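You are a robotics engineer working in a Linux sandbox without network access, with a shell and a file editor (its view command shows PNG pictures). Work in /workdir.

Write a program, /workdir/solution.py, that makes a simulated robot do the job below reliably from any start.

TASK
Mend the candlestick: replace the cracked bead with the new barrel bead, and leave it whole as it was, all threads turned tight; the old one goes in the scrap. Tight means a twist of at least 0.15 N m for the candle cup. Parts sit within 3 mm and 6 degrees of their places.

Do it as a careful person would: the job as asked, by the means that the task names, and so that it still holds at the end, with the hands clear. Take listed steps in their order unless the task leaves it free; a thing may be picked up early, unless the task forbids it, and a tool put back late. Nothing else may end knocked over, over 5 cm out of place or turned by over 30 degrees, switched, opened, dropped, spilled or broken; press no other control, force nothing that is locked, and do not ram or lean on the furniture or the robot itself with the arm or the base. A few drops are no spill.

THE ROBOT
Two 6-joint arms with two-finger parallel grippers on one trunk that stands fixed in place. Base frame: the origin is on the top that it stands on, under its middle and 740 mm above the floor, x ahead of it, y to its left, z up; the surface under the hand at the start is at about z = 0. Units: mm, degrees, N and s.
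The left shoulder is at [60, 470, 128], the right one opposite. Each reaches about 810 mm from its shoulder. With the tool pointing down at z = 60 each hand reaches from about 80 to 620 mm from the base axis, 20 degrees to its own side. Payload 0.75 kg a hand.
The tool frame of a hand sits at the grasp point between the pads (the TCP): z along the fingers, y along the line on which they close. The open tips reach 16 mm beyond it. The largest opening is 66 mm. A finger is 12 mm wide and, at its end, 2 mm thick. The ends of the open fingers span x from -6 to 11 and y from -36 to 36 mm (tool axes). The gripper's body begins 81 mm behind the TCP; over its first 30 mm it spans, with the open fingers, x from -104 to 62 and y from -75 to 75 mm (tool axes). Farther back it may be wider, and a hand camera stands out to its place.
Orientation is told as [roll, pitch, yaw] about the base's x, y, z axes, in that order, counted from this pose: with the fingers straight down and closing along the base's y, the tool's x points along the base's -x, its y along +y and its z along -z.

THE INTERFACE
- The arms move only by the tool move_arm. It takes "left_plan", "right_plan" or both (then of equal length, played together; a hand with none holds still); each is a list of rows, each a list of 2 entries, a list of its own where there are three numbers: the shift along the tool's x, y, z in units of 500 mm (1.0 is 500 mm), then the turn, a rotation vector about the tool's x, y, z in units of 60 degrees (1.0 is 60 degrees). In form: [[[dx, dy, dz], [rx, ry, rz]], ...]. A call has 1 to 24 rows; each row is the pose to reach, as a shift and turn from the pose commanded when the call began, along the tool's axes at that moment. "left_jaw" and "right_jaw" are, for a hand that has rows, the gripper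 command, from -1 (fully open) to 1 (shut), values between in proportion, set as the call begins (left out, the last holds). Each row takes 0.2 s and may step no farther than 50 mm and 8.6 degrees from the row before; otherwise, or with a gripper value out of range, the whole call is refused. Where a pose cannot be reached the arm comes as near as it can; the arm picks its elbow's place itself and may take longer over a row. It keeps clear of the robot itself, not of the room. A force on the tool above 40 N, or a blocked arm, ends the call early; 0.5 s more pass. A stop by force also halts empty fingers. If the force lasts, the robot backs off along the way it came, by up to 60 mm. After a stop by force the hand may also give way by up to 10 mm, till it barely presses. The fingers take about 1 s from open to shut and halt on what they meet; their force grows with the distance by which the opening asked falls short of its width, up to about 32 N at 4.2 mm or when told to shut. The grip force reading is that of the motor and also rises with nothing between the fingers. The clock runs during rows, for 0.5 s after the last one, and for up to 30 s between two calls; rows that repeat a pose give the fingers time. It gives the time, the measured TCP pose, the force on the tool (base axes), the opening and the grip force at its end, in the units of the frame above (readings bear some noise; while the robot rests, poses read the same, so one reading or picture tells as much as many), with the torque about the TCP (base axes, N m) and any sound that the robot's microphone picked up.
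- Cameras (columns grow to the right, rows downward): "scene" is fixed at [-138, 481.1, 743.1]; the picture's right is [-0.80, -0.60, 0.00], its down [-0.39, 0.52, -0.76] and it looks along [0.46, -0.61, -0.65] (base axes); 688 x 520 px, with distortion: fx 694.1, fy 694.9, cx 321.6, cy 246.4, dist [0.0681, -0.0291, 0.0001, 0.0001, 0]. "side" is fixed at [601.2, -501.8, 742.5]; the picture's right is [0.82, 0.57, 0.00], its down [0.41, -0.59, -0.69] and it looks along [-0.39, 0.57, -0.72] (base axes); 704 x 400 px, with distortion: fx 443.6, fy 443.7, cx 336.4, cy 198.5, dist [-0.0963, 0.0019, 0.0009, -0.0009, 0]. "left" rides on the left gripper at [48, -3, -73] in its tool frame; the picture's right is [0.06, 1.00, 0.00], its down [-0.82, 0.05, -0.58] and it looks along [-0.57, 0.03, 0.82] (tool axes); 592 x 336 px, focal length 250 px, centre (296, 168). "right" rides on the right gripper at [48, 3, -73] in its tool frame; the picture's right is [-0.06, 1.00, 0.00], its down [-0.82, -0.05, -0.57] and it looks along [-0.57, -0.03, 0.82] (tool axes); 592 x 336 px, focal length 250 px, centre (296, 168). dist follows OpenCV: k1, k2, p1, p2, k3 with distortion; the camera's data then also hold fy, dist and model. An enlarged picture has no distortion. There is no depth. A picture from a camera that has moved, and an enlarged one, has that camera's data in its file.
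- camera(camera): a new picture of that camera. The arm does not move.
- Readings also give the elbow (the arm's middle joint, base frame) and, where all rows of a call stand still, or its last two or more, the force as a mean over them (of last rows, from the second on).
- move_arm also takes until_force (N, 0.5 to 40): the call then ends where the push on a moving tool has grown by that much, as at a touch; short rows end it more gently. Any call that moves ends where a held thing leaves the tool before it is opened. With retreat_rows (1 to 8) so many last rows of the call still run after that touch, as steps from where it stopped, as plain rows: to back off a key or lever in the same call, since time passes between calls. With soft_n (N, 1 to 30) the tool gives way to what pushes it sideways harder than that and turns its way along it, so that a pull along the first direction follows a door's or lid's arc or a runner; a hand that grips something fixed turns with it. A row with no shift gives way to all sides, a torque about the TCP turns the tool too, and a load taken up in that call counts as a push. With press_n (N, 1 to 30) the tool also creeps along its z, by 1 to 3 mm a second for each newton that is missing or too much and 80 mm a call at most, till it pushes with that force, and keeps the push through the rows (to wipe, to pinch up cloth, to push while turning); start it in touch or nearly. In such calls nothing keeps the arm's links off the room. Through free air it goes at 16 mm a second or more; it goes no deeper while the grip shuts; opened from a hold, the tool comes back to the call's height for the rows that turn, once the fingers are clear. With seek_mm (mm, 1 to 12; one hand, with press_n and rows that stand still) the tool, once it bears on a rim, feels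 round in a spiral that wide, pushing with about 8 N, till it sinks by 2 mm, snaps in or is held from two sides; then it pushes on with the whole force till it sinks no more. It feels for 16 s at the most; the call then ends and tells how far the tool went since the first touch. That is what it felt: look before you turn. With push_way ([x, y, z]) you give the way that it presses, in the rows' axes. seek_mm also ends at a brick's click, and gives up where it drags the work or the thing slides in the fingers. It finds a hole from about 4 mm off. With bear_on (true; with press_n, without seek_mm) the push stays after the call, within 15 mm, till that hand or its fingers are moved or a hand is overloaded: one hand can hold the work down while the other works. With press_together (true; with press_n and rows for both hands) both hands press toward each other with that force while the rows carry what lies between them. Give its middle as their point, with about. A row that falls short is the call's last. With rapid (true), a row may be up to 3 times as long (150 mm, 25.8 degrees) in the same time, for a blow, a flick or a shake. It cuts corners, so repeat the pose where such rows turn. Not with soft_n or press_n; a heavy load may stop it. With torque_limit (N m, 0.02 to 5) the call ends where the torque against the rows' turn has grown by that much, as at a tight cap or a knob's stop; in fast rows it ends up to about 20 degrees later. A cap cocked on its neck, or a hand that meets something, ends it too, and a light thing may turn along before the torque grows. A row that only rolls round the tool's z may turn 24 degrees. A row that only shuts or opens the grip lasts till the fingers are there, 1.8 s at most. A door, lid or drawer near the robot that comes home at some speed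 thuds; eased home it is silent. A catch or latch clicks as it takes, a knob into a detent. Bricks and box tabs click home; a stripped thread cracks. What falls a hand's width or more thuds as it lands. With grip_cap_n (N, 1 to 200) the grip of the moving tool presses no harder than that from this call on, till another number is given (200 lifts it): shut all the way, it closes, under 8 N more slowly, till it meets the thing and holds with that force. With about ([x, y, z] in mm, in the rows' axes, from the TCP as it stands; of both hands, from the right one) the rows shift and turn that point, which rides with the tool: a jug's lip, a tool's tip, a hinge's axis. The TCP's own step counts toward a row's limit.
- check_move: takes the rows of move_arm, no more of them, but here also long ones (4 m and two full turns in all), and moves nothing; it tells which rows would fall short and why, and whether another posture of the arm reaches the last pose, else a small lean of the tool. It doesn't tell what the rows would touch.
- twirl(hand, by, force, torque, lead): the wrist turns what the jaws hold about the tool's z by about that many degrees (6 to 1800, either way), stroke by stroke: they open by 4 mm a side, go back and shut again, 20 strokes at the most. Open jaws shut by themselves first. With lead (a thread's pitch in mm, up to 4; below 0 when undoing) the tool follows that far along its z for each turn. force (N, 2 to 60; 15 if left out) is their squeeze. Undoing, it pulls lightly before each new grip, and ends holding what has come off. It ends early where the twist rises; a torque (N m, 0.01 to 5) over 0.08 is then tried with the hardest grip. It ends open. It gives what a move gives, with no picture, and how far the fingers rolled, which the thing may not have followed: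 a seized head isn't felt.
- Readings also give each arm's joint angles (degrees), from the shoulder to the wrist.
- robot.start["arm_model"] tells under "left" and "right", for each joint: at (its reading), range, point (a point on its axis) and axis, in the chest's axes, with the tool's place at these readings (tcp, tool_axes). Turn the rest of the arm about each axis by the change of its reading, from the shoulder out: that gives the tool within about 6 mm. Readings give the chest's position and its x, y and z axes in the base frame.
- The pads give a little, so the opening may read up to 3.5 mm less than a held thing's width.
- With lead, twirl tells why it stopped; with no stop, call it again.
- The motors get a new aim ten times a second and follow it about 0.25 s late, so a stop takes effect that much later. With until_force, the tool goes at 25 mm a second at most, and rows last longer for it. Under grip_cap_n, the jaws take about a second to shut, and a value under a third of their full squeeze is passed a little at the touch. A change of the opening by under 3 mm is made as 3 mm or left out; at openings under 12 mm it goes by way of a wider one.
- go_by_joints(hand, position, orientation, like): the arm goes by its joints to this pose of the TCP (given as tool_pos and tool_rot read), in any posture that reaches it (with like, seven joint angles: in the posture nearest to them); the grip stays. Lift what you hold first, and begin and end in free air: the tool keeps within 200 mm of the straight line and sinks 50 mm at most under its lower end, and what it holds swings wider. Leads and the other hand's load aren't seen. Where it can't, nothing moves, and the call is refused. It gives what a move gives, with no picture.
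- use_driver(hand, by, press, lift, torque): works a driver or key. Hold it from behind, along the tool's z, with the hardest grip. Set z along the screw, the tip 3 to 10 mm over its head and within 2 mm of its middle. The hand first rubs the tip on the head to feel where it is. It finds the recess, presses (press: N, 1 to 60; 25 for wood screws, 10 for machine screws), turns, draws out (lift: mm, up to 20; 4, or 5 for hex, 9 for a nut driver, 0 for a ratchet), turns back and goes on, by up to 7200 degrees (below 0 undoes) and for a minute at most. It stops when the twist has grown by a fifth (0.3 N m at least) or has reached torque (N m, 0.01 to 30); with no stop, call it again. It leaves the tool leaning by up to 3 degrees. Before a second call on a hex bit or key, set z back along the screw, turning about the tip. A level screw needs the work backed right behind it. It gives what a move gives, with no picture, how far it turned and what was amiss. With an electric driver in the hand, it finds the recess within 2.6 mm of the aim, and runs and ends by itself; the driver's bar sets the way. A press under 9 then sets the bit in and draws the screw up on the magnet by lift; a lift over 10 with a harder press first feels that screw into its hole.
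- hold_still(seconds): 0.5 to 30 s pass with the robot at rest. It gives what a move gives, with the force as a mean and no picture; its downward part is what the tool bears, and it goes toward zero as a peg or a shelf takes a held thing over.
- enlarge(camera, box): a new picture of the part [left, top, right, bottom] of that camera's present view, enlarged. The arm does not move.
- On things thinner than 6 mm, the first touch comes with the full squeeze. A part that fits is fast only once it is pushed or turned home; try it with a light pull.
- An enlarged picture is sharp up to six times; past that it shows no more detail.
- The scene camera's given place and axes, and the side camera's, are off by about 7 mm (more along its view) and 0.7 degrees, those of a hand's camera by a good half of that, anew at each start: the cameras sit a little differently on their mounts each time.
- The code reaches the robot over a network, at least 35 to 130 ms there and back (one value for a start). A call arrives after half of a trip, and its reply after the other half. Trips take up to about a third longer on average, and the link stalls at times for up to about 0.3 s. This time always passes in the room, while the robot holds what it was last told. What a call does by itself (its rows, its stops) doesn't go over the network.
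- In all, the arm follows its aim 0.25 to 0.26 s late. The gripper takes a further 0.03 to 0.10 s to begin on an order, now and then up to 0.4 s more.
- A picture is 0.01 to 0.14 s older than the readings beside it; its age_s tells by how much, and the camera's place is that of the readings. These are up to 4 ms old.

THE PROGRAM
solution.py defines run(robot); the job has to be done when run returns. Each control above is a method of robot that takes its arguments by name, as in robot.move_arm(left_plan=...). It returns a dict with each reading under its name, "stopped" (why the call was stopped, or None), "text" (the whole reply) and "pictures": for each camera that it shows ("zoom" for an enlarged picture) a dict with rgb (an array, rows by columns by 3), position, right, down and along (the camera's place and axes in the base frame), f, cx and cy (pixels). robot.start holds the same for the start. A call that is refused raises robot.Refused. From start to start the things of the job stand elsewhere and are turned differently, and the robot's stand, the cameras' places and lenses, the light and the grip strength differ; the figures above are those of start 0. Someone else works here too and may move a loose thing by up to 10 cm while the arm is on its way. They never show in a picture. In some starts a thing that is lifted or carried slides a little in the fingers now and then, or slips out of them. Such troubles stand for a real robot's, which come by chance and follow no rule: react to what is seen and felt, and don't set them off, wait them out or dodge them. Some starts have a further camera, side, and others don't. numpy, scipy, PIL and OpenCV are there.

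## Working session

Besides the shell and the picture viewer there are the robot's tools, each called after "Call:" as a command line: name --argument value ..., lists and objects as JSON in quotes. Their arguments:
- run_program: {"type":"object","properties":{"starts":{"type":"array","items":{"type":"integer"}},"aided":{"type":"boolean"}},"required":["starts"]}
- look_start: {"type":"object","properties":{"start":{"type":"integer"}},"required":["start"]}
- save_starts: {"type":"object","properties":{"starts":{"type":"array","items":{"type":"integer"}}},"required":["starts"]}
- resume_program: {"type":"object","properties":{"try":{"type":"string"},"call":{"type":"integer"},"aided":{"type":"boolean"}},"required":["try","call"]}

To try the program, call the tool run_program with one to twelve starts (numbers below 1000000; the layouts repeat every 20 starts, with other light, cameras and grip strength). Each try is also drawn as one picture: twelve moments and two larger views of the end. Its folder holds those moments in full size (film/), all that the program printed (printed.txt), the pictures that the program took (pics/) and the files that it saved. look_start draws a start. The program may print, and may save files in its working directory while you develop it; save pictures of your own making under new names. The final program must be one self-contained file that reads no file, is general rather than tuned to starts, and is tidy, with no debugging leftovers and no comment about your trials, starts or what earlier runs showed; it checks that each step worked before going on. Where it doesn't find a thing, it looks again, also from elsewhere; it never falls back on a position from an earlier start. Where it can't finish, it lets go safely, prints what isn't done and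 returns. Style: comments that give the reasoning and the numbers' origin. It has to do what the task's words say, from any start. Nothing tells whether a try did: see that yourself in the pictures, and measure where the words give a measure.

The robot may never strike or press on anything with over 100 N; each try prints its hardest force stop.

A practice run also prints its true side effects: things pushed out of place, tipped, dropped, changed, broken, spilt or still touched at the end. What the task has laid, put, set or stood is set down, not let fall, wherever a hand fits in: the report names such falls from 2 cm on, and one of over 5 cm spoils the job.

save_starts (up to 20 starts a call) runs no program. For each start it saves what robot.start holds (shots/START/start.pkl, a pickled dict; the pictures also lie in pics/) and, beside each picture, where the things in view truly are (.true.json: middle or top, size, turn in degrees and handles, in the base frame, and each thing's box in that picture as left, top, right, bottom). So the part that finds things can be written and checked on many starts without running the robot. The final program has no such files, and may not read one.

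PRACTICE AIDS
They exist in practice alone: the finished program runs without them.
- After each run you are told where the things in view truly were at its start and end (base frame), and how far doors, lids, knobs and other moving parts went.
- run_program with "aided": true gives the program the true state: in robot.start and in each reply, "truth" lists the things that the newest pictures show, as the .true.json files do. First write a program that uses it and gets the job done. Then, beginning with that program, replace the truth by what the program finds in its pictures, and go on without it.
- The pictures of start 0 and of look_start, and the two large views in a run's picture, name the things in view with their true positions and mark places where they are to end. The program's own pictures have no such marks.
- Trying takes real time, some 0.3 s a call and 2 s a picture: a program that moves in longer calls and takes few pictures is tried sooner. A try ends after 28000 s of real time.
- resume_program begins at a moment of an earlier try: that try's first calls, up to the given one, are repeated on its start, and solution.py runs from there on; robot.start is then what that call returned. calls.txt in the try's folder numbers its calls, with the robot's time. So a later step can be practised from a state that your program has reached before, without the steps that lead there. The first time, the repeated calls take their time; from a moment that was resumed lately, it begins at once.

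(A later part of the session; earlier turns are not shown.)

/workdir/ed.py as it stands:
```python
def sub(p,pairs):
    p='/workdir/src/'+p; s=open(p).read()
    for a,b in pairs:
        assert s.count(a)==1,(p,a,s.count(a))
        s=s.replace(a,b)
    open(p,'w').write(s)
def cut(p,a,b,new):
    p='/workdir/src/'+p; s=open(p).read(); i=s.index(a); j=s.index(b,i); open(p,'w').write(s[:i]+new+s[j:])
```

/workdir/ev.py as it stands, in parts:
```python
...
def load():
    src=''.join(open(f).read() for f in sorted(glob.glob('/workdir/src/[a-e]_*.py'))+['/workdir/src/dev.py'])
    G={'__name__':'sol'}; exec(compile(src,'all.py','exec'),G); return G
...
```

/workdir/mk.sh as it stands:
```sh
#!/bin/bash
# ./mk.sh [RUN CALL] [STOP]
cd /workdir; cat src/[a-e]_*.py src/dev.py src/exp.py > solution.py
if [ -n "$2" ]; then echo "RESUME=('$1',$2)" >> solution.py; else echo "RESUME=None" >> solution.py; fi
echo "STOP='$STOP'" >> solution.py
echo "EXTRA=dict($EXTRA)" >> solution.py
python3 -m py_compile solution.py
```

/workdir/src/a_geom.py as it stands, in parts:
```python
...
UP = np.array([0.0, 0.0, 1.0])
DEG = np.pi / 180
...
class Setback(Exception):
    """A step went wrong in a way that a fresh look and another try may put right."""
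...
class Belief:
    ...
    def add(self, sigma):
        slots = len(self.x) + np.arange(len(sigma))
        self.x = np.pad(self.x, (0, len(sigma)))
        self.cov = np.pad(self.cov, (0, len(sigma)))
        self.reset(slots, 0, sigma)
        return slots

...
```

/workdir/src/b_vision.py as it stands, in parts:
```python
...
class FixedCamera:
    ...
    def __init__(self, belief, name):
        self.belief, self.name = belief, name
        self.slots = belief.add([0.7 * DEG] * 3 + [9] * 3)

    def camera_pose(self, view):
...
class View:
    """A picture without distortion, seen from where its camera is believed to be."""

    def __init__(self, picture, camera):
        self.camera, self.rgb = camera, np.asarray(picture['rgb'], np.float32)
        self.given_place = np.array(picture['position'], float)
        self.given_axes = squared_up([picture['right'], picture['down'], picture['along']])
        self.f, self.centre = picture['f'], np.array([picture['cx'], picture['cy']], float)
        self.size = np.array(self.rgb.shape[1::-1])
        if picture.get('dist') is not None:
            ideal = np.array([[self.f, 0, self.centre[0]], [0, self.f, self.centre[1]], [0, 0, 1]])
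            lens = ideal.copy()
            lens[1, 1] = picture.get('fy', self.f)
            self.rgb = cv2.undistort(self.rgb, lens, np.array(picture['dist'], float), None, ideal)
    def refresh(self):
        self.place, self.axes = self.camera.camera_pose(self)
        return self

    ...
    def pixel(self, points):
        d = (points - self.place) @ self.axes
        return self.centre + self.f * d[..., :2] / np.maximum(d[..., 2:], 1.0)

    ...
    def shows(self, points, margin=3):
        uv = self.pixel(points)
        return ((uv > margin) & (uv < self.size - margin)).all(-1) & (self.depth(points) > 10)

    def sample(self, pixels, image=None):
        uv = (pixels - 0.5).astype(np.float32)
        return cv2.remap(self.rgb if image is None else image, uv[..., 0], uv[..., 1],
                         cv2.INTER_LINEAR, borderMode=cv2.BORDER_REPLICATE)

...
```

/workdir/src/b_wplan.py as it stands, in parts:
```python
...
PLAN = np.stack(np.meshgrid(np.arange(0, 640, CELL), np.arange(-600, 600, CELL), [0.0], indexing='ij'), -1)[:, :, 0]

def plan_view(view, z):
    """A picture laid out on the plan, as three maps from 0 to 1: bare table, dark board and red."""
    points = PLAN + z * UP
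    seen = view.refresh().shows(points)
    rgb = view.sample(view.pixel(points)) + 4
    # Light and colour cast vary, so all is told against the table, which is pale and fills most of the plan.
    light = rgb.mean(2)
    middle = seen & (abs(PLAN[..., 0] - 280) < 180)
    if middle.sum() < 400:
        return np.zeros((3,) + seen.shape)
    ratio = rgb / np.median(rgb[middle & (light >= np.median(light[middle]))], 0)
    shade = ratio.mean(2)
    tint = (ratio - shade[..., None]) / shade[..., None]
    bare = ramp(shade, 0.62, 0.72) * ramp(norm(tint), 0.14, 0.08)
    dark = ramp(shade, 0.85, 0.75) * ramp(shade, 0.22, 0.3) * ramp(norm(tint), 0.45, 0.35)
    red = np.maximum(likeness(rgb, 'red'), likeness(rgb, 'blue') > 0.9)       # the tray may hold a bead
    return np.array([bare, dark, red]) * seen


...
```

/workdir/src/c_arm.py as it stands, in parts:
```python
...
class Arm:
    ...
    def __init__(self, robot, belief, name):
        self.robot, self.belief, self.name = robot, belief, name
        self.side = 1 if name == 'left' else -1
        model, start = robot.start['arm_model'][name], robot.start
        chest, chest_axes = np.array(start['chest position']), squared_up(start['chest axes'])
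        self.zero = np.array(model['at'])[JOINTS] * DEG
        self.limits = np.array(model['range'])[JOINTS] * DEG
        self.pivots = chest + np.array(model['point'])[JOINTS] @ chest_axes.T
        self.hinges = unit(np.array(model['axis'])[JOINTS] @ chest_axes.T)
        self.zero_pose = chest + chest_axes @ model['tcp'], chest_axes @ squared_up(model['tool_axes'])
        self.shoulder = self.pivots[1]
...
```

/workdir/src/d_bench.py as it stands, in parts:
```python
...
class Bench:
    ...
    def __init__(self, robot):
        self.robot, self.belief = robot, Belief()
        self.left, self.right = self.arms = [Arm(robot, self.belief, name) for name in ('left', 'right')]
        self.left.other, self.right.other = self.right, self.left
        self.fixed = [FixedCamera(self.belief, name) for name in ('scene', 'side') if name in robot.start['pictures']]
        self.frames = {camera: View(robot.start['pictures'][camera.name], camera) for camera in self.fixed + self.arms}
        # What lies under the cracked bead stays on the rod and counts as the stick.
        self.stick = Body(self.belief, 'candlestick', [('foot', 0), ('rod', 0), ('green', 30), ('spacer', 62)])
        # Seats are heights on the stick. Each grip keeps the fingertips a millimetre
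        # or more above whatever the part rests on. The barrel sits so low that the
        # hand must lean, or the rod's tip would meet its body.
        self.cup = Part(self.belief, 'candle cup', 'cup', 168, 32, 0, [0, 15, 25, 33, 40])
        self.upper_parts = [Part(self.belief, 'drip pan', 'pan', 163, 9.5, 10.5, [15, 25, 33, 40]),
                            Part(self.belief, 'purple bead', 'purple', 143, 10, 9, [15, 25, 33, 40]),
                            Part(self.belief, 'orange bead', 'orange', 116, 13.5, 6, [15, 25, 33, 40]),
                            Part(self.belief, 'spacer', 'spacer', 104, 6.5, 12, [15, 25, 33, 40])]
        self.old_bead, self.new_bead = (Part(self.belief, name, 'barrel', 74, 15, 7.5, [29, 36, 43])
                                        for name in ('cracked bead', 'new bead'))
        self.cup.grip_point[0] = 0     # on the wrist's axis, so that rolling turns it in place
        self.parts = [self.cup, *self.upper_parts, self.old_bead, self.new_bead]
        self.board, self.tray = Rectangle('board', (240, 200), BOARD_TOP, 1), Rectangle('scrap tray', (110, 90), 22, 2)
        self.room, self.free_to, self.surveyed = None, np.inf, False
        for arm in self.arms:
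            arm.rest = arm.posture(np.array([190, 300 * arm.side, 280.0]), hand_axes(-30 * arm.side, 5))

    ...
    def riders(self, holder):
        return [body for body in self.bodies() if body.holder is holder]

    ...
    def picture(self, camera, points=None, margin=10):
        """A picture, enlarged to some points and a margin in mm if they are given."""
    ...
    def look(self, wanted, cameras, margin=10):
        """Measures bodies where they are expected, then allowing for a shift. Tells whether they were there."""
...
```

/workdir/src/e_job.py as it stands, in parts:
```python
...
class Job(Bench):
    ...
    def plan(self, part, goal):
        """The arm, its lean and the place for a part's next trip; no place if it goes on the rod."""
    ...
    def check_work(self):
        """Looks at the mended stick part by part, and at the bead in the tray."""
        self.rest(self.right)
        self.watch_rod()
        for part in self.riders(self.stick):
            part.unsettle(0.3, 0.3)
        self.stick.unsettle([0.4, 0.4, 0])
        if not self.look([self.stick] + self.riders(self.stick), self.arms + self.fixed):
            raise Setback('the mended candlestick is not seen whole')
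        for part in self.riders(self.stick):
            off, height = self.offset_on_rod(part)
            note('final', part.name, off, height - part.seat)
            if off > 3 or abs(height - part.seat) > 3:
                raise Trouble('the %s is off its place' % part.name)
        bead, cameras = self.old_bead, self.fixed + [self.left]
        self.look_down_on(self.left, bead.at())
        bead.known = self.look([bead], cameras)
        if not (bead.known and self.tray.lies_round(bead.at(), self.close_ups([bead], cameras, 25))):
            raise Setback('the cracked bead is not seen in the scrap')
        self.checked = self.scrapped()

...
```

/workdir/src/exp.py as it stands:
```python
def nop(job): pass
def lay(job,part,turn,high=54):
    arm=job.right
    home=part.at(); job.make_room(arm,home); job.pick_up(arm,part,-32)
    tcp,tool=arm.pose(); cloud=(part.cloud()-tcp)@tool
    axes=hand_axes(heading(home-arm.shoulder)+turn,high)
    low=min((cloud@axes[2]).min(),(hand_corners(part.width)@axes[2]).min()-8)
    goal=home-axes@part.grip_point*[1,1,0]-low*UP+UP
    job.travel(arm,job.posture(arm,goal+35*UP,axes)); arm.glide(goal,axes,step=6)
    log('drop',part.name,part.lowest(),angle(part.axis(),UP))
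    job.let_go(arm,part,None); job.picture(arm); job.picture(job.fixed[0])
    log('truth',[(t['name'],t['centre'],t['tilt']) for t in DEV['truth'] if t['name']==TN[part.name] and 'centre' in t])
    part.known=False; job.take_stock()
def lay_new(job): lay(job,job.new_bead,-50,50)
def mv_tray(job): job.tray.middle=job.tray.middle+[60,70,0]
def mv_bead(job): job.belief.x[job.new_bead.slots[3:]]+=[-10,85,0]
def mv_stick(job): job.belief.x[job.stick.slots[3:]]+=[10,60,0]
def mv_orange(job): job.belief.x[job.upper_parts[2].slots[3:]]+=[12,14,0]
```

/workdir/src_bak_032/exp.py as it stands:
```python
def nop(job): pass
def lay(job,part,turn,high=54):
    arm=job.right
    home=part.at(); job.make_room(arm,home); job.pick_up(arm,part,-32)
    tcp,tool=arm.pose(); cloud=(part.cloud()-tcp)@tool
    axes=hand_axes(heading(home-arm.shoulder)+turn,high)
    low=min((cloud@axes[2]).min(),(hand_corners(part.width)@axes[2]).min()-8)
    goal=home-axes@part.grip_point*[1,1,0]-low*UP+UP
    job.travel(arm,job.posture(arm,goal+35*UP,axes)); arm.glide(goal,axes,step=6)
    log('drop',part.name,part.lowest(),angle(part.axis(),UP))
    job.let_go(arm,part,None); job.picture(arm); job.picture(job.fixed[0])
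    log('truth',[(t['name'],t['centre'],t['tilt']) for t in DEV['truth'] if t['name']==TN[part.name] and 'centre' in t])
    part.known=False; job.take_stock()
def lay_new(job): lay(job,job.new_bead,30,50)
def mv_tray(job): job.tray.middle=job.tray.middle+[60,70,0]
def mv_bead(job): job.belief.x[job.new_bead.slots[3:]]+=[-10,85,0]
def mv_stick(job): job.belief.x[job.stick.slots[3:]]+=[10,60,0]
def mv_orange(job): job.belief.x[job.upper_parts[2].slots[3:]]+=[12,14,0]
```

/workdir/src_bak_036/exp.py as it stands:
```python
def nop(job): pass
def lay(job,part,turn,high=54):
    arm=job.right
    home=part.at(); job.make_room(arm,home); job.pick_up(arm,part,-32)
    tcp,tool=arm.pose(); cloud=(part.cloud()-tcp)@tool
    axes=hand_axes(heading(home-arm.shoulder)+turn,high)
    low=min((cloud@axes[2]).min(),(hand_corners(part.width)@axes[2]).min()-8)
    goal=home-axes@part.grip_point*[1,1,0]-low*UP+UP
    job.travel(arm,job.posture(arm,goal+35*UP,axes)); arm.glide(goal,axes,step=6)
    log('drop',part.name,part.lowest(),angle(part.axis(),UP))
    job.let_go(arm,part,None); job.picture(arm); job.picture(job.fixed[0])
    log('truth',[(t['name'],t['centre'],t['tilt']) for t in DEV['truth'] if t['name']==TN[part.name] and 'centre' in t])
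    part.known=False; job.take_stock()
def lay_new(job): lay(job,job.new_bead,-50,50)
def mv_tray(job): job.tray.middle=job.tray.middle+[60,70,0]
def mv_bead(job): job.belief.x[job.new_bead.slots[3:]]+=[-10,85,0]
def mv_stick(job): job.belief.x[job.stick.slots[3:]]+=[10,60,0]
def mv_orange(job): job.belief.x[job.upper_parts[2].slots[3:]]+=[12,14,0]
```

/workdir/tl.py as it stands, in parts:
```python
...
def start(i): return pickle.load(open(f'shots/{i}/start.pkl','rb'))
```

```bash
cd /workdir && cat ev.py t6.py; ls runs/034_start48/fits | wc -l; du -sh runs; df -h . | tail -1
```

```text
# offline re-fit of dumped fits: python3 ev.py [-o] [-p name] globs...
import sys,os,glob,collections
os.environ['OFFLINE']='1'
import numpy as np
def load():
    src=''.join(open(f).read() for f in sorted(glob.glob('/workdir/src/[a-e]_*.py'))+['/workdir/src/dev.py'])
    G={'__name__':'sol'}; exec(compile(src,'all.py','exec'),G); return G
G=load()
def get(f):
    s,views,wanted,o,truth=G['_U'](open(f,'rb')).load()
    for v in views: v.rgb=v.rgb.astype(np.float32)
    for b in [s.stick]+s.parts:
        if b is s.stick: shapes=[('foot',0),('rod',0),('green',30),('spacer',62)]
        else: shapes=[({'candle cup':'cup','drip pan':'pan','purple bead':'purple','orange bead':'orange','spacer':'spacer'}.get(b.name,'barrel'),0)]
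        b.pieces=[G['Piece'](c,p,h) for sh,h in shapes for c,p in G['SHAPES'][sh]]
    G['DEV']['truth']=truth
    return s,views,wanted,o
def one(f,save=False):
    s,views,wanted,o=get(f); rec={}
    def note(kind,*a):
        if kind=='fit':
            rec['met']={b.name:m.copy() for b,m in a[5].items()}; rec['sur']=a[6]; rec['good']=a[4]
            rec['e']=[G['terr'](b) for b in wanted]
            if save:
                for k,v in enumerate(views):
                    v.refresh(); im=np.clip(v.rgb[:,:,::-1],0,255).astype(np.uint8).copy()
                    for _,pc,p,n in G['outlines'](v,a[2],a[3]):
                        r=G['find_edges'](v,p,n,pc.colour,1.2); off,good=r[:2]; px=v.f/v.depth(p)
                        for q,g,oo,pp in zip(v.pixel(p),good,off,px): G['cv2'].circle(im,(int(q[0]),int(q[1])),1,(0,255,0) if g and abs(oo)<max(.6*pp,1) else (0,200,255) if g else (255,0,255),-1)
                    G['cv2'].imwrite('/workdir/v/e_%s_%s_%d.png'%(f.split('/')[1][:3]+f.split('/')[1][9:],f[-7:-4],k),im)
    G['note']=note
    s.fit(views,wanted,**o); rec['cams']=''.join(v.camera.name[0] for v in views); rec['f']=f
    rec['hold']={b.name:('hand' if b.holder in s.arms else 'rod' if b.holder is s.stick else 'free') for b in wanted}
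    return rec
if __name__=='__main__':
    a=sys.argv[1:]; save='-o' in a; a=[x for x in a if x!='-o']
    files=[f for g in a for f in sorted(glob.glob(g))]
    from multiprocessing import Pool
    recs=[one(f,True) for f in files] if save else Pool(2).map(one,files)
    by=collections.defaultdict(list)
    for r in recs:
        for n,m in r['met'].items(): by[n,r['hold'][n]].append((m[0]/max(m[1],20),r['f'].split('/')[1][:3]+r['f'].split('/')[1][9:].replace('t','_')+':'+r['f'][-7:-4]+r['cams']))
        if save: print(r['f'],r['good'],{k:tuple(int(x) for x in v) for k,v in r['met'].items()},'s%.0f'%r['sur'],r['e'])
    if not save:
        for k in sorted(by):
            v=sorted(by[k]); print('%-13s%-5s n%3d med %.2f '%(*k,len(v),np.median([x for x,_ in v])),' '.join('%.2f@%s'%x for x in v[:4]))
from ev import *
import time
globals().update({k:v for k,v in G.items() if k!='__name__'})
def note(kind,*a):
    if kind=='fit':
        b=a[1][0]; m=a[5][b]
        if 0: print('   ',a[4],m,'s%.0f'%a[6],b.at(b.height/2),'%.0f %.0f'%(angle(b.axis(),UP),heading(b.axis())),terr(b))
    else: print(kind,*[round(float(x),2) if isinstance(x,float) else x for x in a])
G['note']=note
for spec in sys.argv[1:]:
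    f,_,name=spec.partition(':')
    s,views,wanted,o=get(f); part=wanted[0]; place=part.at(part.height/2)
    if name: part.known=False; part=[p for p in s.parts if name in p.name][0]; part.put(place*[1,1,0]+s.ground(place)*UP,1,1)
    others=[b for b in s.bodies() if b is not part]
    ok=[in_sight(v,part,others) for v in views]; print(f,part.name,place,[v.camera.name for v in views],ok); t=time.time()
    print(s.fit_any_way(part,place,[v for v,k in zip(views,ok) if k]),time.time()-t)
86
15G	runs
/dev/vda        252G   17G   65G  20% /
```

```bash
cd /workdir && export OMP_NUM_THREADS=1 OPENBLAS_NUM_THREADS=1 && cat > t21.py <<'EOF'
import ev,glob,sys,numpy as np
from multiprocessing import Pool
get0=ev.get
def one(a):
    f,cast=a
    def get(f):
        s,views,w,o=get0(f)
        for v in views: v.rgb=np.minimum(v.rgb*np.float32(cast),255)
        return s,views,w,o
    ev.get=get
    r=ev.one(f); n=min(r['met'],key=lambda n:r['met'][n][0]/max(r['met'][n][1],20)); m=r['met'][n]
    return r['good'],m[0]/max(m[1],20),n
files=sorted(glob.glob('runs/034_start48/fits/*.pkl'))
for cast in (1,1,1),(.84,1.05,1.18),(1.15,.97,.86),(.92,1.08,.92),(1.08,.92,1.08):
    R=Pool(2).map(one,[(f,cast) for f in files])
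    print(cast,'bad',[(f[-7:-4],r[2]) for f,r in zip(files,R) if not r[0]][:14],sum(not r[0] for r in R),np.percentile([r[1] for r in R],[5,25,50]).round(2),flush=True)
EOF
time python3 t21.py
```

```text
(1, 1, 1) bad [('014', 'new bead')] 1 [0.6 0.8 0.8]
(0.84, 1.05, 1.18) bad [('014', 'new bead'), ('016', 'candle cup'), ('022', 'candle cup'), ('023', 'candle cup'), ('027', 'candle cup'), ('029', 'candle cup'), ('030', 'candle cup'), ('083', 'drip pan'), ('092', 'candle cup'), ('093', 'candle cup'), ('097', 'candle cup'), ('099', 'candle cup'), ('105', 'candle cup'), ('106', 'new bead')] 15 [0.3 0.4 0.6]
(1.15, 0.97, 0.86) bad [('014', 'new bead'), ('110', 'cracked bead')] 2 [0.5 0.7 0.7]
(0.92, 1.08, 0.92) bad [('014', 'new bead')] 1 [0.4 0.7 0.8]
(1.08, 0.92, 1.08) bad [('014', 'new bead')] 1 [0.6 0.8 0.8]
real	0m36.334s
user	1m7.952s
sys	0m0.758s
```

```bash
cd /workdir && export OMP_NUM_THREADS=1 OPENBLAS_NUM_THREADS=1 && python3 - <<'EOF'
from ed import *
sub('b_vision.py',[
("""        self.belief, self.name = belief, name
        self.slots = belief.add([0.7 * DEG] * 3 + [9] * 3)
""","""        self.belief, self.name, self.gains = belief, name, np.ones(3)
        self.slots = belief.add([0.7 * DEG] * 3 + [9] * 3)
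"""),
("""    \"\"\"A picture without distortion, seen from where its camera is believed to be.\"\"\"

    def __init__(self, picture, camera):
        self.camera, self.rgb = camera, np.asarray(picture['rgb'], np.float32)
""","""    \"\"\"A picture without distortion or colour cast, seen from where its camera is believed to be.\"\"\"

    def __init__(self, picture, camera):
        # The cut-off keeps a highlight white, whatever the gains.
        self.rgb = np.minimum(picture['rgb'] * camera.gains, 255 * camera.gains.min()).astype(np.float32)
        self.camera = camera
"""),
("""def plan_view(view, z):
    \"\"\"A picture laid out on the plan, as three maps from 0 to 1: bare table, dark board and red.\"\"\"
    points = PLAN + z * UP
    seen = view.refresh().shows(points)
    rgb = view.sample(view.pixel(points)) + 4
    # Light and colour cast vary, so all is told against the table, which is pale and fills most of the plan.
    light = rgb.mean(2)
    middle = seen & (abs(PLAN[..., 0] - 280) < 180)
    if middle.sum() < 400:
        return np.zeros((3,) + seen.shape)
    ratio = rgb / np.median(rgb[middle & (light >= np.median(light[middle]))], 0)
""","""CREAM = np.array([1.0, 1.0, 0.91])  # the table's red, green and blue in a picture with no cast


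def table_colour(view):
    \"\"\"The table is pale and fills most of the plan. None if the picture shows too little of that.\"\"\"
    middle = view.refresh().shows(PLAN) & (abs(PLAN[..., 0] - 280) < 180)
    if middle.sum() < 400:
        return None
    rgb = view.sample(view.pixel(PLAN))[middle] + 4
    return np.median(rgb[rgb.mean(1) >= np.median(rgb.mean(1))], 0)


def balanced(picture, camera):
    \"\"\"Learns a camera's colour cast from the table in its first picture, and gives that picture without it.\"\"\"
    table = table_colour(View(picture, camera))
    if table is not None:
        camera.gains = CREAM / table / np.mean(CREAM / table)
    return View(picture, camera)


def plan_view(view, z):
    \"\"\"A picture laid out on the plan, as three maps from 0 to 1: bare table, dark board and red.\"\"\"
    points, table = PLAN + z * UP, table_colour(view)
    seen = view.shows(points)
    if table is None:
        return np.zeros((3,) + seen.shape)
    rgb = view.sample(view.pixel(points)) + 4
    ratio = rgb / table                # the light varies, so all is told against the table
""")])
sub('c_arm.py',[
("""        self.robot, self.belief, self.name = robot, belief, name
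""","""        self.robot, self.belief, self.name, self.gains = robot, belief, name, np.ones(3)
""")])
sub('d_bench.py',[
("""        self.frames = {camera: View(robot.start['pictures'][camera.name], camera) for camera in self.fixed + self.arms}
""","""        self.frames = {camera: balanced(robot.start['pictures'][camera.name], camera)
                       for camera in self.fixed + self.arms}
""")])
sub('e_job.py',[
("""        if not self.look([self.stick] + self.riders(self.stick), self.arms + self.fixed):
            raise Setback('the mended candlestick is not seen whole')
""","""        whole = [self.stick] + self.riders(self.stick)
        if not any(self.look(whole, cameras) for cameras in ([self.left], self.arms + self.fixed)):
            raise Setback('the mended candlestick is not seen whole')
""")])
EOF
grep -n "CREAM = " -B6 -A3 src/b_vision.py; python3 fin.py
cat > t22.py <<'EOF'
import ev,glob,sys,json,cv2,numpy as np
from multiprocessing import Pool
G=ev.G; get0=ev.get
def gains(run):
    out={}
    for c in 'scene','side','left','right':
        try: d=json.load(open('%s/pics/000_%s.json'%(run,c)))
        except FileNotFoundError: continue
        d['rgb']=cv2.imread('%s/pics/000_%s.png'%(run,c))[:,:,::-1]; cam=G['FixedCamera'](G['Belief'](),c); G['balanced'](d,cam); out[c]=cam.gains
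    return out
def one(a):
    f,g=a
    def get(f):
        s,views,w,o=get0(f)
        for v in views:
            if g: k=g[v.camera.name]; v.rgb=np.minimum(v.rgb*k,255*k.min()).astype(np.float32)
        return s,views,w,o
    ev.get=get
    r=ev.one(f); n=min(r['met'],key=lambda n:r['met'][n][0]/max(r['met'][n][1],20)); m=r['met'][n]
    return r['good'],m[0]/max(m[1],20),n
for run in sys.argv[1:]:
    files=sorted(glob.glob(run+'/fits/*.pkl'))[:90]; g=gains(run); print(run,{k:v.round(2).tolist() for k,v in g.items()})
    for k in None,g:
        R=Pool(2).map(one,[(f,k) for f in files])
        print('   bad',[(f[-7:-4],r[2]) for f,r in zip(files,R) if not r[0]][:6],sum(not r[0] for r in R),['%.2f'%x for x in np.percentile([r[1] for r in R],[5,25,50])],flush=True)
EOF
time python3 t22.py runs/026_start26 runs/027_start36 runs/034_start4[1378] runs/034_start5[245] runs/027_start2[05]
```

```text
unused camera_pose view
unused attrs set()
2044 lines; long: []Traceback (most recent call last):
  File "<stdin>", line 2, in <module>
  File "/workdir/ed.py", line 4, in sub
    assert s.count(a)==1,(p,a,s.count(a))
           ^^^^^^^^^^^^^
AssertionError: ('/workdir/src/b_vision.py', 'def plan_view(view, z):\n    """A picture laid out on the plan, as three maps from 0 to 1: bare table, dark board and red."""\n    points = PLAN + z * UP\n    seen = view.refresh().shows(points)\n    rgb = view.sample(view.pixel(points)) + 4\n    # Light and colour cast vary, so all is told against the table, which is pale and fills most of the plan.\n    light = rgb.mean(2)\n    middle = seen & (abs(PLAN[..., 0] - 280) < 180)\n    if middle.sum() < 400:\n        return np.zeros((3,) + seen.shape)\n    ratio = rgb / np.median(rgb[middle & (light >= np.median(light[middle]))], 0)\n', 0)
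Traceback (most recent call last):
  File "/workdir/t22.py", line 22, in <module>
    files=sorted(glob.glob(run+'/fits/*.pkl'))[:90]; g=gains(run); print(run,{k:v.round(2).tolist() for k,v in g.items()})
                                                       ~~~~~^^^^^
  File "/workdir/t22.py", line 9, in gains
    d['rgb']=cv2.imread('%s/pics/000_%s.png'%(run,c))[:,:,::-1]; cam=G['FixedCamera'](G['Belief'](),c); G['balanced'](d,cam); out[c]=cam.gains
                                                                                                        ~^^^^^^^^^^^^
KeyError: 'balanced'

real	0m0.200s
user	0m0.178s
sys	0m0.020s
```

```bash
cd /workdir && export OMP_NUM_THREADS=1 OPENBLAS_NUM_THREADS=1 && python3 - <<'EOF'
from ed import *
sub('b_vision.py',[
("""        self.belief, self.name = belief, name
        self.slots = belief.add([0.7 * DEG] * 3 + [9] * 3)
""","""        self.belief, self.name, self.gains = belief, name, np.ones(3)
        self.slots = belief.add([0.7 * DEG] * 3 + [9] * 3)
"""),
("""    \"\"\"A picture without distortion, seen from where its camera is believed to be.\"\"\"

    def __init__(self, picture, camera):
        self.camera, self.rgb = camera, np.asarray(picture['rgb'], np.float32)
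""","""    \"\"\"A picture without distortion or colour cast, seen from where its camera is believed to be.\"\"\"

    def __init__(self, picture, camera):
        self.camera = camera
        # The cut-off keeps a highlight white, whatever the gains.
        self.rgb = np.minimum(picture['rgb'] * camera.gains, 255 * camera.gains.min()).astype(np.float32)
""")])
sub('b_wplan.py',[
("""

def plan_view(view, z):
    \"\"\"A picture laid out on the plan, as three maps from 0 to 1: bare table, dark board and red.\"\"\"
    points = PLAN + z * UP
    seen = view.refresh().shows(points)
    rgb = view.sample(view.pixel(points)) + 4
    # Light and colour cast vary, so all is told against the table, which is pale and fills most of the plan.
    light = rgb.mean(2)
    middle = seen & (abs(PLAN[..., 0] - 280) < 180)
    if middle.sum() < 400:
        return np.zeros((3,) + seen.shape)
    ratio = rgb / np.median(rgb[middle & (light >= np.median(light[middle]))], 0)
""","""CREAM = np.array([1.0, 1.0, 0.91])     # the table's red, green and blue in a picture with no cast


def table_colour(view):
    \"\"\"The table is pale and fills most of the plan. None if the picture shows too little of that.\"\"\"
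    middle = view.refresh().shows(PLAN) & (abs(PLAN[..., 0] - 280) < 180)
    if middle.sum() < 400:
        return None
    rgb = view.sample(view.pixel(PLAN))[middle] + 4
    return np.median(rgb[rgb.mean(1) >= np.median(rgb.mean(1))], 0)


def balanced(picture, camera):
    \"\"\"Learns a camera's colour cast from the table in its first picture, and gives that picture without it.\"\"\"
    table = table_colour(View(picture, camera))
    if table is not None:
        camera.gains = CREAM / table / np.mean(CREAM / table)
    return View(picture, camera)


def plan_view(view, z):
    \"\"\"A picture laid out on the plan, as three maps from 0 to 1: bare table, dark board and red.\"\"\"
    points, table = PLAN + z * UP, table_colour(view)
    seen = view.shows(points)
    if table is None:
        return np.zeros((3,) + seen.shape)
    rgb = view.sample(view.pixel(points)) + 4
    ratio = rgb / table                # the light varies, so all is told against the table
""")])
sub('c_arm.py',[
("""        self.robot, self.belief, self.name = robot, belief, name
""","""        self.robot, self.belief, self.name, self.gains = robot, belief, name, np.ones(3)
""")])
sub('d_bench.py',[
("""        self.frames = {camera: View(robot.start['pictures'][camera.name], camera) for camera in self.fixed + self.arms}
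""","""        self.frames = {camera: balanced(robot.start['pictures'][camera.name], camera)
                       for camera in self.fixed + self.arms}
""")])
sub('e_job.py',[
("""        if not self.look([self.stick] + self.riders(self.stick), self.arms + self.fixed):
            raise Setback('the mended candlestick is not seen whole')
""","""        whole = [self.stick] + self.riders(self.stick)
        if not any(self.look(whole, cameras) for cameras in ([self.left], self.arms + self.fixed)):
            raise Setback('the mended candlestick is not seen whole')
""")])
EOF
grep -n "CREAM = " -B4 -A3 src/b_wplan.py; python3 fin.py; time python3 t22.py runs/026_start26 runs/027_start36 runs/034_start4[1378] runs/034_start5[245] runs/027_start2[05]
```

```text
2-
3-# A plan of the table top in front of the robot, in cells of 4 mm.
4-CELL = 4.0
5-PLAN = np.stack(np.meshgrid(np.arange(0, 640, CELL), np.arange(-600, 600, CELL), [0.0], indexing='ij'), -1)[:, :, 0]
6:CREAM = np.array([1.0, 1.0, 0.91])     # the table's red, green and blue in a picture with no cast
7-
8-
9-def table_colour(view):
unused camera_pose view
unused attrs set()
2063 lines; long: []
runs/026_start26 {'scene': [1.0, 1.01, 0.98], 'side': [0.98, 1.0, 1.01], 'left': [1.07, 0.99, 0.94], 'right': [0.99, 1.0, 1.01]}
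   bad [] 0 ['0.64', '0.78', '0.84']
   bad [] 0 ['0.66', '0.78', '0.84']
runs/027_start36 {'scene': [0.98, 1.01, 1.01], 'side': [1.0, 1.01, 0.99], 'left': [1.02, 1.01, 0.98], 'right': [1.06, 0.99, 0.95]}
   bad [] 0 ['0.64', '0.76', '0.85']
   bad [] 0 ['0.61', '0.76', '0.86']
runs/034_start41 {'scene': [1.0, 1.01, 0.99], 'side': [0.99, 1.0, 1.01], 'left': [1.01, 1.01, 0.98], 'right': [0.99, 1.0, 1.01]}
   bad [] 0 ['0.67', '0.79', '0.82']
   bad [] 0 ['0.68', '0.79', '0.81']
runs/034_start43 {'scene': [1.0, 1.01, 0.99], 'side': [0.97, 1.0, 1.03], 'left': [1.01, 1.0, 0.99], 'right': [1.01, 0.99, 1.0]}
   bad [('066', 'orange bead')] 1 ['0.59', '0.77', '0.83']
   bad [('066', 'orange bead')] 1 ['0.57', '0.77', '0.83']
runs/034_start47 {'scene': [0.98, 1.0, 1.01], 'side': [1.01, 1.0, 0.98], 'left': [1.01, 1.0, 0.99], 'right': [0.99, 1.0, 1.01]}
   bad [('082', 'drip pan'), ('084', 'drip pan')] 2 ['0.59', '0.74', '0.83']
   bad [('082', 'drip pan'), ('084', 'drip pan')] 2 ['0.59', '0.75', '0.82']
runs/034_start48 {'scene': [0.98, 1.0, 1.02], 'side': [1.0, 1.0, 1.0], 'left': [1.0, 1.0, 1.0], 'right': [0.97, 1.0, 1.03]}
   bad [('014', 'new bead')] 1 ['0.58', '0.78', '0.85']
   bad [('014', 'new bead')] 1 ['0.58', '0.79', '0.84']
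runs/034_start52 {'scene': [1.02, 1.0, 0.98], 'side': [0.98, 1.0, 1.02], 'left': [1.03, 1.0, 0.96], 'right': [0.98, 1.01, 1.01]}
   bad [('045', 'spacer'), ('051', 'new bead')] 2 ['0.58', '0.76', '0.84']
   bad [('045', 'spacer'), ('051', 'new bead')] 2 ['0.58', '0.77', '0.83']
runs/034_start54 {'scene': [1.0, 1.0, 0.99], 'side': [1.0, 1.0, 1.0], 'left': [1.01, 1.0, 0.99], 'right': [0.97, 0.99, 1.03]}
   bad [] 0 ['0.68', '0.78', '0.86']
   bad [] 0 ['0.63', '0.78', '0.85']
runs/034_start55 {'scene': [0.99, 1.0, 1.01], 'side': [1.03, 1.0, 0.96], 'left': [1.0, 1.01, 0.99], 'right': [1.0, 1.0, 0.99]}
   bad [('027', 'candle cup'), ('034', 'candle cup'), ('106', 'candle cup')] 3 ['0.63', '0.79', '0.84']
   bad [('027', 'candle cup'), ('034', 'candle cup'), ('106', 'candle cup')] 3 ['0.63', '0.79', '0.84']
runs/027_start20 {'scene': [0.96, 1.0, 1.04], 'side': [1.0, 1.0, 1.0], 'left': [1.05, 1.0, 0.95], 'right': [0.97, 0.99, 1.05]}
   bad [('037', 'purple bead')] 1 ['0.67', '0.79', '0.83']
   bad [('037', 'purple bead')] 1 ['0.67', '0.79', '0.84']
runs/027_start25 {'scene': [0.97, 1.0, 1.03], 'side': [1.01, 1.0, 1.0], 'left': [1.0, 1.0, 1.0], 'right': [0.97, 1.0, 1.03]}
   bad [] 0 ['0.61', '0.78', '0.83']
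   bad [] 0 ['0.60', '0.79', '0.84']
real	3m8.885s
user	5m47.639s
sys	0m3.545s
```

```bash
cd /workdir && EXTRA="show=['bead board']" ./mk.sh && tail -4 solution.py
```

```text
def mv_orange(job): job.belief.x[job.upper_parts[2].slots[3:]]+=[12,14,0]
RESUME=None
STOP=''
EXTRA=dict(show=['bead board'])
```

Call:
run_program --starts '[80,72,74,84,68]' --aided true

```text
start 80: the program ran to its end; ended at 648 s after 425 calls; force stops 0; side effects: none; picture: runs/040_start80/film.png
truly, at the start (base frame, mm): green ball bead middle [305.0, -40.0, 46.0], turned -90.0 degrees; brass spacer middle [305.0, -40.0, 68.0], turned -90.0 degrees; barrel bead middle [264.0, 175.0, 15.0], turned -21.0 degrees; brass spacer middle [305.0, -40.0, 110.0], turned -90.0 degrees; orange ball bead middle [305.0, -40.0, 129.0], turned -90.0 degrees; purple cone bead middle [305.0, -40.0, 153.0], turned -90.0 degrees; drip pan middle [305.0, -40.0, 170.0], turned -90.0 degrees; candle cup middle [305.0, -40.0, 188.0], turned -90.0 degrees; cracked bead middle [305.0, -40.0, 89.0], turned -90.0 degrees; scrap top [365.0, 160.0, 4.0], turned -90.0 degrees; scrap tray middle [365.0, 160.0, 11.0], turned -90.0 degrees; candlestick foot middle [305.0, -40.0, 88.0], turned -90.0 degrees; leaflet middle [547.0, -82.0, 133.0], turned -89.0 degrees; bead board middle [300.0, -255.0, 3.0], turned -90.0 degrees; square stone middle [253.0, 502.0, 13.0], turned -101.0 degrees
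truly, at the end (base frame, mm): green ball bead middle [305.0, -40.0, 46.0], turned -90.0 degrees; brass spacer middle [305.0, -40.0, 68.0], turned -90.0 degrees; barrel bead middle [305.0, -39.0, 89.0], turned -34.0 degrees; brass spacer middle [305.0, -39.0, 110.0], turned -91.0 degrees; orange ball bead middle [305.0, -40.0, 129.0], turned -91.0 degrees; purple cone bead middle [306.0, -40.0, 153.0], turned -91.0 degrees; drip pan middle [305.0, -39.0, 170.0], turned -91.0 degrees; candle cup middle [305.0, -40.0, 188.0], turned -166.0 degrees; cracked bead middle [368.0, 157.0, 19.0], turned 1.0 degrees; scrap top [365.0, 160.0, 4.0], turned -90.0 degrees; bead board middle [296.0, -252.0, 3.0], turned -90.0 degrees; oval stone middle [193.0, 502.0, 14.0], turned -112.0 degrees; square stone middle [253.0, 502.0, 13.0], turned -101.0 degrees; scrap tray middle [365.0, 160.0, 11.0], turned -90.0 degrees; square stone middle [193.0, 560.0, 13.0], turned -73.0 degrees; round stone middle [253.0, 560.0, 14.0], turned -90.0 degrees
The candlestick is mended.
done 648.4 40

start 72: the program ran to its end; ended at 672 s after 448 calls; force stops 0; side effects: none; picture: runs/040_start72/film.png
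truly, at the start (base frame, mm): green ball bead middle [355.0, -90.0, 46.0], turned -90.0 degrees; brass spacer middle [355.0, -90.0, 68.0], turned -90.0 degrees; barrel bead middle [321.0, 113.0, 15.0], turned -103.0 degrees; brass spacer middle [355.0, -90.0, 110.0], turned -90.0 degrees; orange ball bead middle [355.0, -90.0, 129.0], turned -90.0 degrees; purple cone bead middle [355.0, -90.0, 153.0], turned -90.0 degrees; drip pan middle [355.0, -90.0, 170.0], turned -90.0 degrees; candle cup middle [355.0, -90.0, 188.0], turned -90.0 degrees; cracked bead middle [355.0, -90.0, 89.0], turned -90.0 degrees; scrap top [415.0, 110.0, 4.0], turned -90.0 degrees; candlestick foot middle [355.0, -90.0, 88.0], turned -90.0 degrees; scrap tray middle [415.0, 110.0, 11.0], turned -90.0 degrees; bead board middle [350.0, -305.0, 3.0], turned -90.0 degrees; leaflet middle [604.0, -127.0, 133.0], turned -87.0 degrees
truly, at the end (base frame, mm): green ball bead middle [355.0, -90.0, 46.0], turned -90.0 degrees; brass spacer middle [355.0, -90.0, 68.0], turned -91.0 degrees; barrel bead middle [356.0, -90.0, 89.0], turned -97.0 degrees; brass spacer middle [356.0, -90.0, 110.0], turned -92.0 degrees; orange ball bead middle [355.0, -89.0, 129.0], turned -91.0 degrees; purple cone bead middle [355.0, -89.0, 153.0], turned -95.0 degrees; drip pan middle [355.0, -89.0, 170.0], turned -51.0 degrees; candle cup middle [355.0, -90.0, 188.0], turned -119.0 degrees; cracked bead middle [411.0, 111.0, 19.0], turned -124.0 degrees; scrap top [415.0, 110.0, 4.0], turned -90.0 degrees; oval stone middle [243.0, 452.0, 14.0], turned -112.0 degrees; bead board middle [347.0, -301.0, 3.0], turned -90.0 degrees; square stone middle [303.0, 452.0, 13.0], turned -101.0 degrees; square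 stone middle [243.0, 510.0, 13.0], turned -73.0 degrees; stone board middle [273.0, 510.0, 3.0], turned -90.0 degrees; round stone middle [303.0, 510.0, 14.0], turned -90.0 degrees
Setback in "put on the purple bead": the purple bead is not where it was
The candlestick is mended.
done 672.2 61

start 74: the program ran to its end; ended at 916 s after 557 calls; force stops 0; side effects: none; picture: runs/040_start74/film.png
truly, at the start (base frame, mm): green ball bead middle [355.0, 10.0, 46.0], turned -90.0 degrees; brass spacer middle [355.0, 10.0, 68.0], turned -90.0 degrees; barrel bead middle [221.0, 190.0, 15.0], turned 93.0 degrees; brass spacer middle [355.0, 10.0, 110.0], turned -90.0 degrees; orange ball bead middle [355.0, 10.0, 129.0], turned -90.0 degrees; purple cone bead middle [355.0, 10.0, 153.0], turned -90.0 degrees; drip pan middle [355.0, 10.0, 170.0], turned -90.0 degrees; candle cup middle [355.0, 10.0, 188.0], turned -90.0 degrees; cracked bead middle [355.0, 10.0, 89.0], turned -90.0 degrees; scrap top [386.0, 175.0, 4.0], turned 178.0 degrees; scrap tray middle [386.0, 175.0, 11.0], turned 178.0 degrees; candlestick foot middle [355.0, 10.0, 88.0], turned -90.0 degrees; leaflet middle [592.0, 15.0, 133.0], turned -90.0 degrees; bead board middle [350.0, -205.0, 3.0], turned -90.0 degrees
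truly, at the end (base frame, mm): green ball bead middle [357.0, 11.0, 46.0], turned -89.0 degrees; brass spacer middle [357.0, 11.0, 68.0], turned -89.0 degrees; barrel bead middle [357.0, 11.0, 89.0], turned 73.0 degrees; brass spacer middle [357.0, 12.0, 110.0], turned -90.0 degrees; orange ball bead middle [356.0, 11.0, 129.0], turned -91.0 degrees; purple cone bead middle [357.0, 12.0, 153.0], turned -90.0 degrees; drip pan middle [356.0, 12.0, 170.0], turned -90.0 degrees; candle cup middle [357.0, 11.0, 188.0], turned -159.0 degrees; cracked bead middle [385.0, 173.0, 19.0], turned -84.0 degrees; scrap top [386.0, 175.0, 4.0], turned 178.0 degrees; bead board middle [349.0, -201.0, 3.0], turned -90.0 degrees; scrap tray middle [386.0, 175.0, 11.0], turned 178.0 degrees; oval stone middle [243.0, 552.0, 14.0], turned -112.0 degrees; square stone middle [303.0, 552.0, 13.0], turned -101.0 degrees; square stone middle [243.0, 610.0, 13.0], turned -73.0 degrees; stone board middle [273.0, 610.0, 3.0], turned -90.0 degrees
The candlestick is mended.
done 915.7 57

start 84: the program ran to its end; ended at 630 s after 422 calls; force stops 0; side effects: none; picture: runs/040_start84/film.png
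truly, at the start (base frame, mm): green ball bead middle [305.0, -140.0, 46.0], turned -90.0 degrees; brass spacer middle [305.0, -140.0, 68.0], turned -90.0 degrees; barrel bead middle [178.0, -3.0, 15.0], turned 33.0 degrees; brass spacer middle [305.0, -140.0, 110.0], turned -90.0 degrees; orange ball bead middle [305.0, -140.0, 129.0], turned -90.0 degrees; purple cone bead middle [305.0, -140.0, 153.0], turned -90.0 degrees; drip pan middle [305.0, -140.0, 170.0], turned -90.0 degrees; candle cup middle [305.0, -140.0, 188.0], turned -90.0 degrees; cracked bead middle [305.0, -140.0, 89.0], turned -90.0 degrees; scrap top [193.0, 103.0, 4.0], turned 1.0 degrees; candlestick foot middle [305.0, -140.0, 88.0], turned -90.0 degrees; round stone middle [253.0, 460.0, 14.0], turned -90.0 degrees; square stone middle [253.0, 402.0, 13.0], turned -101.0 degrees; jewel box lid middle [375.0, 460.0, 23.0], turned -90.0 degrees; bead board middle [300.0, -355.0, 3.0], turned -90.0 degrees; square stone middle [193.0, 460.0, 13.0], turned -73.0 degrees
truly, at the end (base frame, mm): green ball bead middle [305.0, -140.0, 46.0], turned -90.0 degrees; brass spacer middle [305.0, -140.0, 68.0], turned -90.0 degrees; barrel bead middle [306.0, -140.0, 89.0], turned 10.0 degrees; brass spacer middle [306.0, -139.0, 110.0], turned 135.0 degrees; orange ball bead middle [306.0, -139.0, 129.0], turned -91.0 degrees; purple cone bead middle [306.0, -139.0, 153.0], turned -92.0 degrees; drip pan middle [305.0, -139.0, 170.0], turned -91.0 degrees; candle cup middle [305.0, -140.0, 188.0], turned -105.0 degrees; cracked bead middle [190.0, 101.0, 19.0], turned -67.0 degrees; scrap top [193.0, 103.0, 4.0], turned 1.0 degrees; oval stone middle [193.0, 402.0, 14.0], turned -112.0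 degrees; square stone middle [253.0, 402.0, 13.0], turned -101.0 degrees; bead board middle [298.0, -351.0, 3.0], turned -90.0 degrees; square stone middle [193.0, 460.0, 13.0], turned -73.0 degrees; round stone middle [253.0, 460.0, 14.0], turned -90.0 degrees; stone board middle [223.0, 460.0, 3.0], turned -90.0 degrees
Setback in "take off the spacer": the right arm was stopped: stopped in row 5 (right hand): the held thing left the tool; the commanded pose is now the measured one
The candlestick is mended.
done 629.7 49

start 68: the program ran to its end; ended at 601 s after 403 calls; force stops 0; side effects: none; picture: runs/040_start68/film.png
truly, at the start (base frame, mm): green ball bead middle [355.0, -90.0, 46.0], turned -90.0 degrees; brass spacer middle [355.0, -90.0, 68.0], turned -90.0 degrees; barrel bead middle [413.0, 24.0, 15.0], turned -178.0 degrees; brass spacer middle [355.0, -90.0, 110.0], turned -90.0 degrees; orange ball bead middle [355.0, -90.0, 129.0], turned -90.0 degrees; purple cone bead middle [355.0, -90.0, 153.0], turned -90.0 degrees; drip pan middle [355.0, -90.0, 170.0], turned -90.0 degrees; candle cup middle [355.0, -90.0, 188.0], turned -90.0 degrees; cracked bead middle [355.0, -90.0, 89.0], turned -90.0 degrees; scrap top [244.0, 80.0, 4.0], turned 93.0 degrees; scrap tray middle [244.0, 80.0, 11.0], turned 93.0 degrees; candlestick foot middle [355.0, -90.0, 88.0], turned -90.0 degrees; leaflet middle [590.0, -26.0, 133.0], turned -88.0 degrees; bead board middle [350.0, -305.0, 3.0], turned -90.0 degrees
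truly, at the end (base frame, mm): green ball bead middle [355.0, -91.0, 46.0], turned -91.0 degrees; brass spacer middle [355.0, -91.0, 68.0], turned -91.0 degrees; barrel bead middle [356.0, -90.0, 89.0], turned -141.0 degrees; brass spacer middle [355.0, -90.0, 110.0], turned -93.0 degrees; orange ball bead middle [356.0, -90.0, 129.0], turned -92.0 degrees; purple cone bead middle [356.0, -90.0, 153.0], turned -92.0 degrees; drip pan middle [355.0, -90.0, 170.0], turned -93.0 degrees; candle cup middle [355.0, -91.0, 188.0], turned -130.0 degrees; cracked bead middle [242.0, 77.0, 19.0], turned -131.0 degrees; scrap top [244.0, 80.0, 4.0], turned 93.0 degrees; oval stone middle [243.0, 452.0, 14.0], turned -112.0 degrees; bead board middle [348.0, -302.0, 3.0], turned -90.0 degrees; square stone middle [303.0, 452.0, 13.0], turned -101.0 degrees; square stone middle [243.0, 510.0, 13.0], turned -73.0 degrees; stone board middle [273.0, 510.0, 3.0], turned -90.0 degrees; round stone middle [303.0, 510.0, 14.0], turned -90.0 degrees
The candlestick is mended.
done 601.4 35
```

```bash
cd /workdir && python3 fin.py
```

```text
unused camera_pose view
unused attrs set()
2063 lines; long: []
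```

```bash
cd /workdir && for s in 80 72 84 68; do echo == $s; awk '/=====/{step=$0} /truth.*ead board/{match($0,/\(.*\)/); t=substr($0,RSTART,RLENGTH); if(t!=last){print substr(step,1,50), "|", $1, t; last=t}} / down | reached /{if($0~/spacer|pan/) print "      " substr($0,1,70)}' runs/040_start$s/log.txt; awk '/===== put on the candle/{f=1} f&&/ fit /{print; if(++n>1) exit}' runs/040_start$s/log.txt | cut -c1-140; done; grep -B4 "SETBACK" runs/040_start72/log.txt | cut -c1-200
```

```text
== 80
[0 0] ===== look over the table | [1 ('ead board', 300.0, -255.0, 3.0, -90.0, 0)
      [128 202] reached drip pan [ 0.4  0.2 -0.6]
      [135 215] down drip pan [0.7 0.8 0.6]
[138 218] ===== take off the purple bead | [152 ('ead board', 296.0, -252.0, 3.0, -90.0, 0)
      [171 276] reached spacer [0.3 0.2 1.1]
      [178 289] down spacer [-0.3  0.1 -1.3]
      [243 404] reached spacer [0.3 0.8 0.3]
      [304 492] reached drip pan [-0.0 -0.7 -0.3]
[323 520]   fit [95] r ok 97/116 s36 e cup [ 332.8 -189.8    6.0] 0.0 e[-2 -4  0] t0
[328 527]   fit [96] r ok 83/102 s1 e cup [ 331.1 -189.7   35.9] 0.9 e[-3 -4  0] t0
== 72
[0 0] ===== look over the table | [1 ('ead board', 350.0, -305.0, 3.0, -90.0, 0)
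      [130 204] reached drip pan [-0.2 -0.1  1.1]
      [137 216] down drip pan [-0.3  0.2  0.6]
[140 219] ===== take off the purple bead | [154 ('ead board', 347.0, -302.0, 3.0, -90.0, 0)
      [172 274] reached spacer [-0.7 -0.7  0.3]
      [179 287] down spacer [ 0.8 -0.1 -1.1]
      [226 364] reached spacer [-0.6 -0.3 -0.4]
[222 356] ===== put on the spacer | [229 ('ead board', 347.0, -301.0, 3.0, -90.0, 0)
      [328 520] reached drip pan [-1.0 -0.3  0.2]
[349 550]   fit [172] r ok 90/112 s4 e cup [ 387.9 -245.9    6.0] 0.0 e[-4 -4  0] t0
[354 557]   fit [173] r ok 81/95 s1 e cup [ 386.1 -243.4   35.5] 1.2 e[-5 -3 -1] t1
== 84
[0 0] ===== look over the table | [1 ('ead board', 300.0, -355.0, 3.0, -90.0, 0)
      [124 194] reached drip pan [0.3 0.5 1.0]
      [131 206] down drip pan [ 1.2 -0.4  0.2]
[134 209] ===== take off the purple bead | [148 ('ead board', 298.0, -351.0, 3.0, -90.0, 0)
      [167 269] reached spacer [ 0.0  0.6 -1.0]
      [241 383] reached spacer [-0.3  0.0 -1.1]
      [307 482] reached drip pan [ 0.2 -0.0  0.4]
[325 508]   fit [159] r ok 109/122 s16 e cup [ 372.8 -297.1    6.0] 0.0 e[-4 -5  0] t0
[330 515]   fit [160] r ok 80/111 s1 e cup [ 372.2 -296.9   36.0] 0.7 e[-5 -5 -1] t0
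== 68
[0 0] ===== look over the table | [1 ('ead board', 350.0, -305.0, 3.0, -90.0, 0)
[108 171] ===== take off the candle cup | [121 ('ead board', 351.0, -304.0, 3.0, -90.0, 0)
      [125 198] reached drip pan [-0.4  0.0  0.9]
      [132 209] down drip pan [ 1.6 -0.1  0.7]
[135 213] ===== take off the purple bead | [149 ('ead board', 349.0, -302.0, 3.0, -90.0, 0)
      [168 272] reached spacer [-0.4 -0.3 -0.9]
      [175 285] down spacer [ 0.0 -0.6 -1.2]
      [221 360] reached spacer [ 0.2 -0.9 -0.3]
      [283 447] reached drip pan [-0.3 -0.2  0.1]
[301 468] ===== put on the candle cup | [309 ('ead board', 348.0, -302.0, 3.0, -90.0, 0)
[304 477]   fit [91] r ok 97/114 s8 e cup [ 384.0 -239.3    6.0] 0.0 e[-5 -4  0] t0
[309 484]   fit [92] r ok 86/102 s1 e cup [ 383.6 -239.4   36.6] 0.6 e[-5 -3  0] t0
[269 423]       truth [('ead board', 347.0, -301.0, 3.0, -90.0, 0)]
[269 423]     rr r [0.3 0.1 0.0]
[269 423]   fit [75] r BAD 0/0 s0  bead [ 312.0 -247.7    6.0] 0.0 e[58 12  0] t0
[269 423]   fit [] r BAD 0/0 s0  bead [ 312.0 -247.7    6.0] 0.0 e[58 12  0] t0
[269 423] SETBACK the purple bead is not where it was
```

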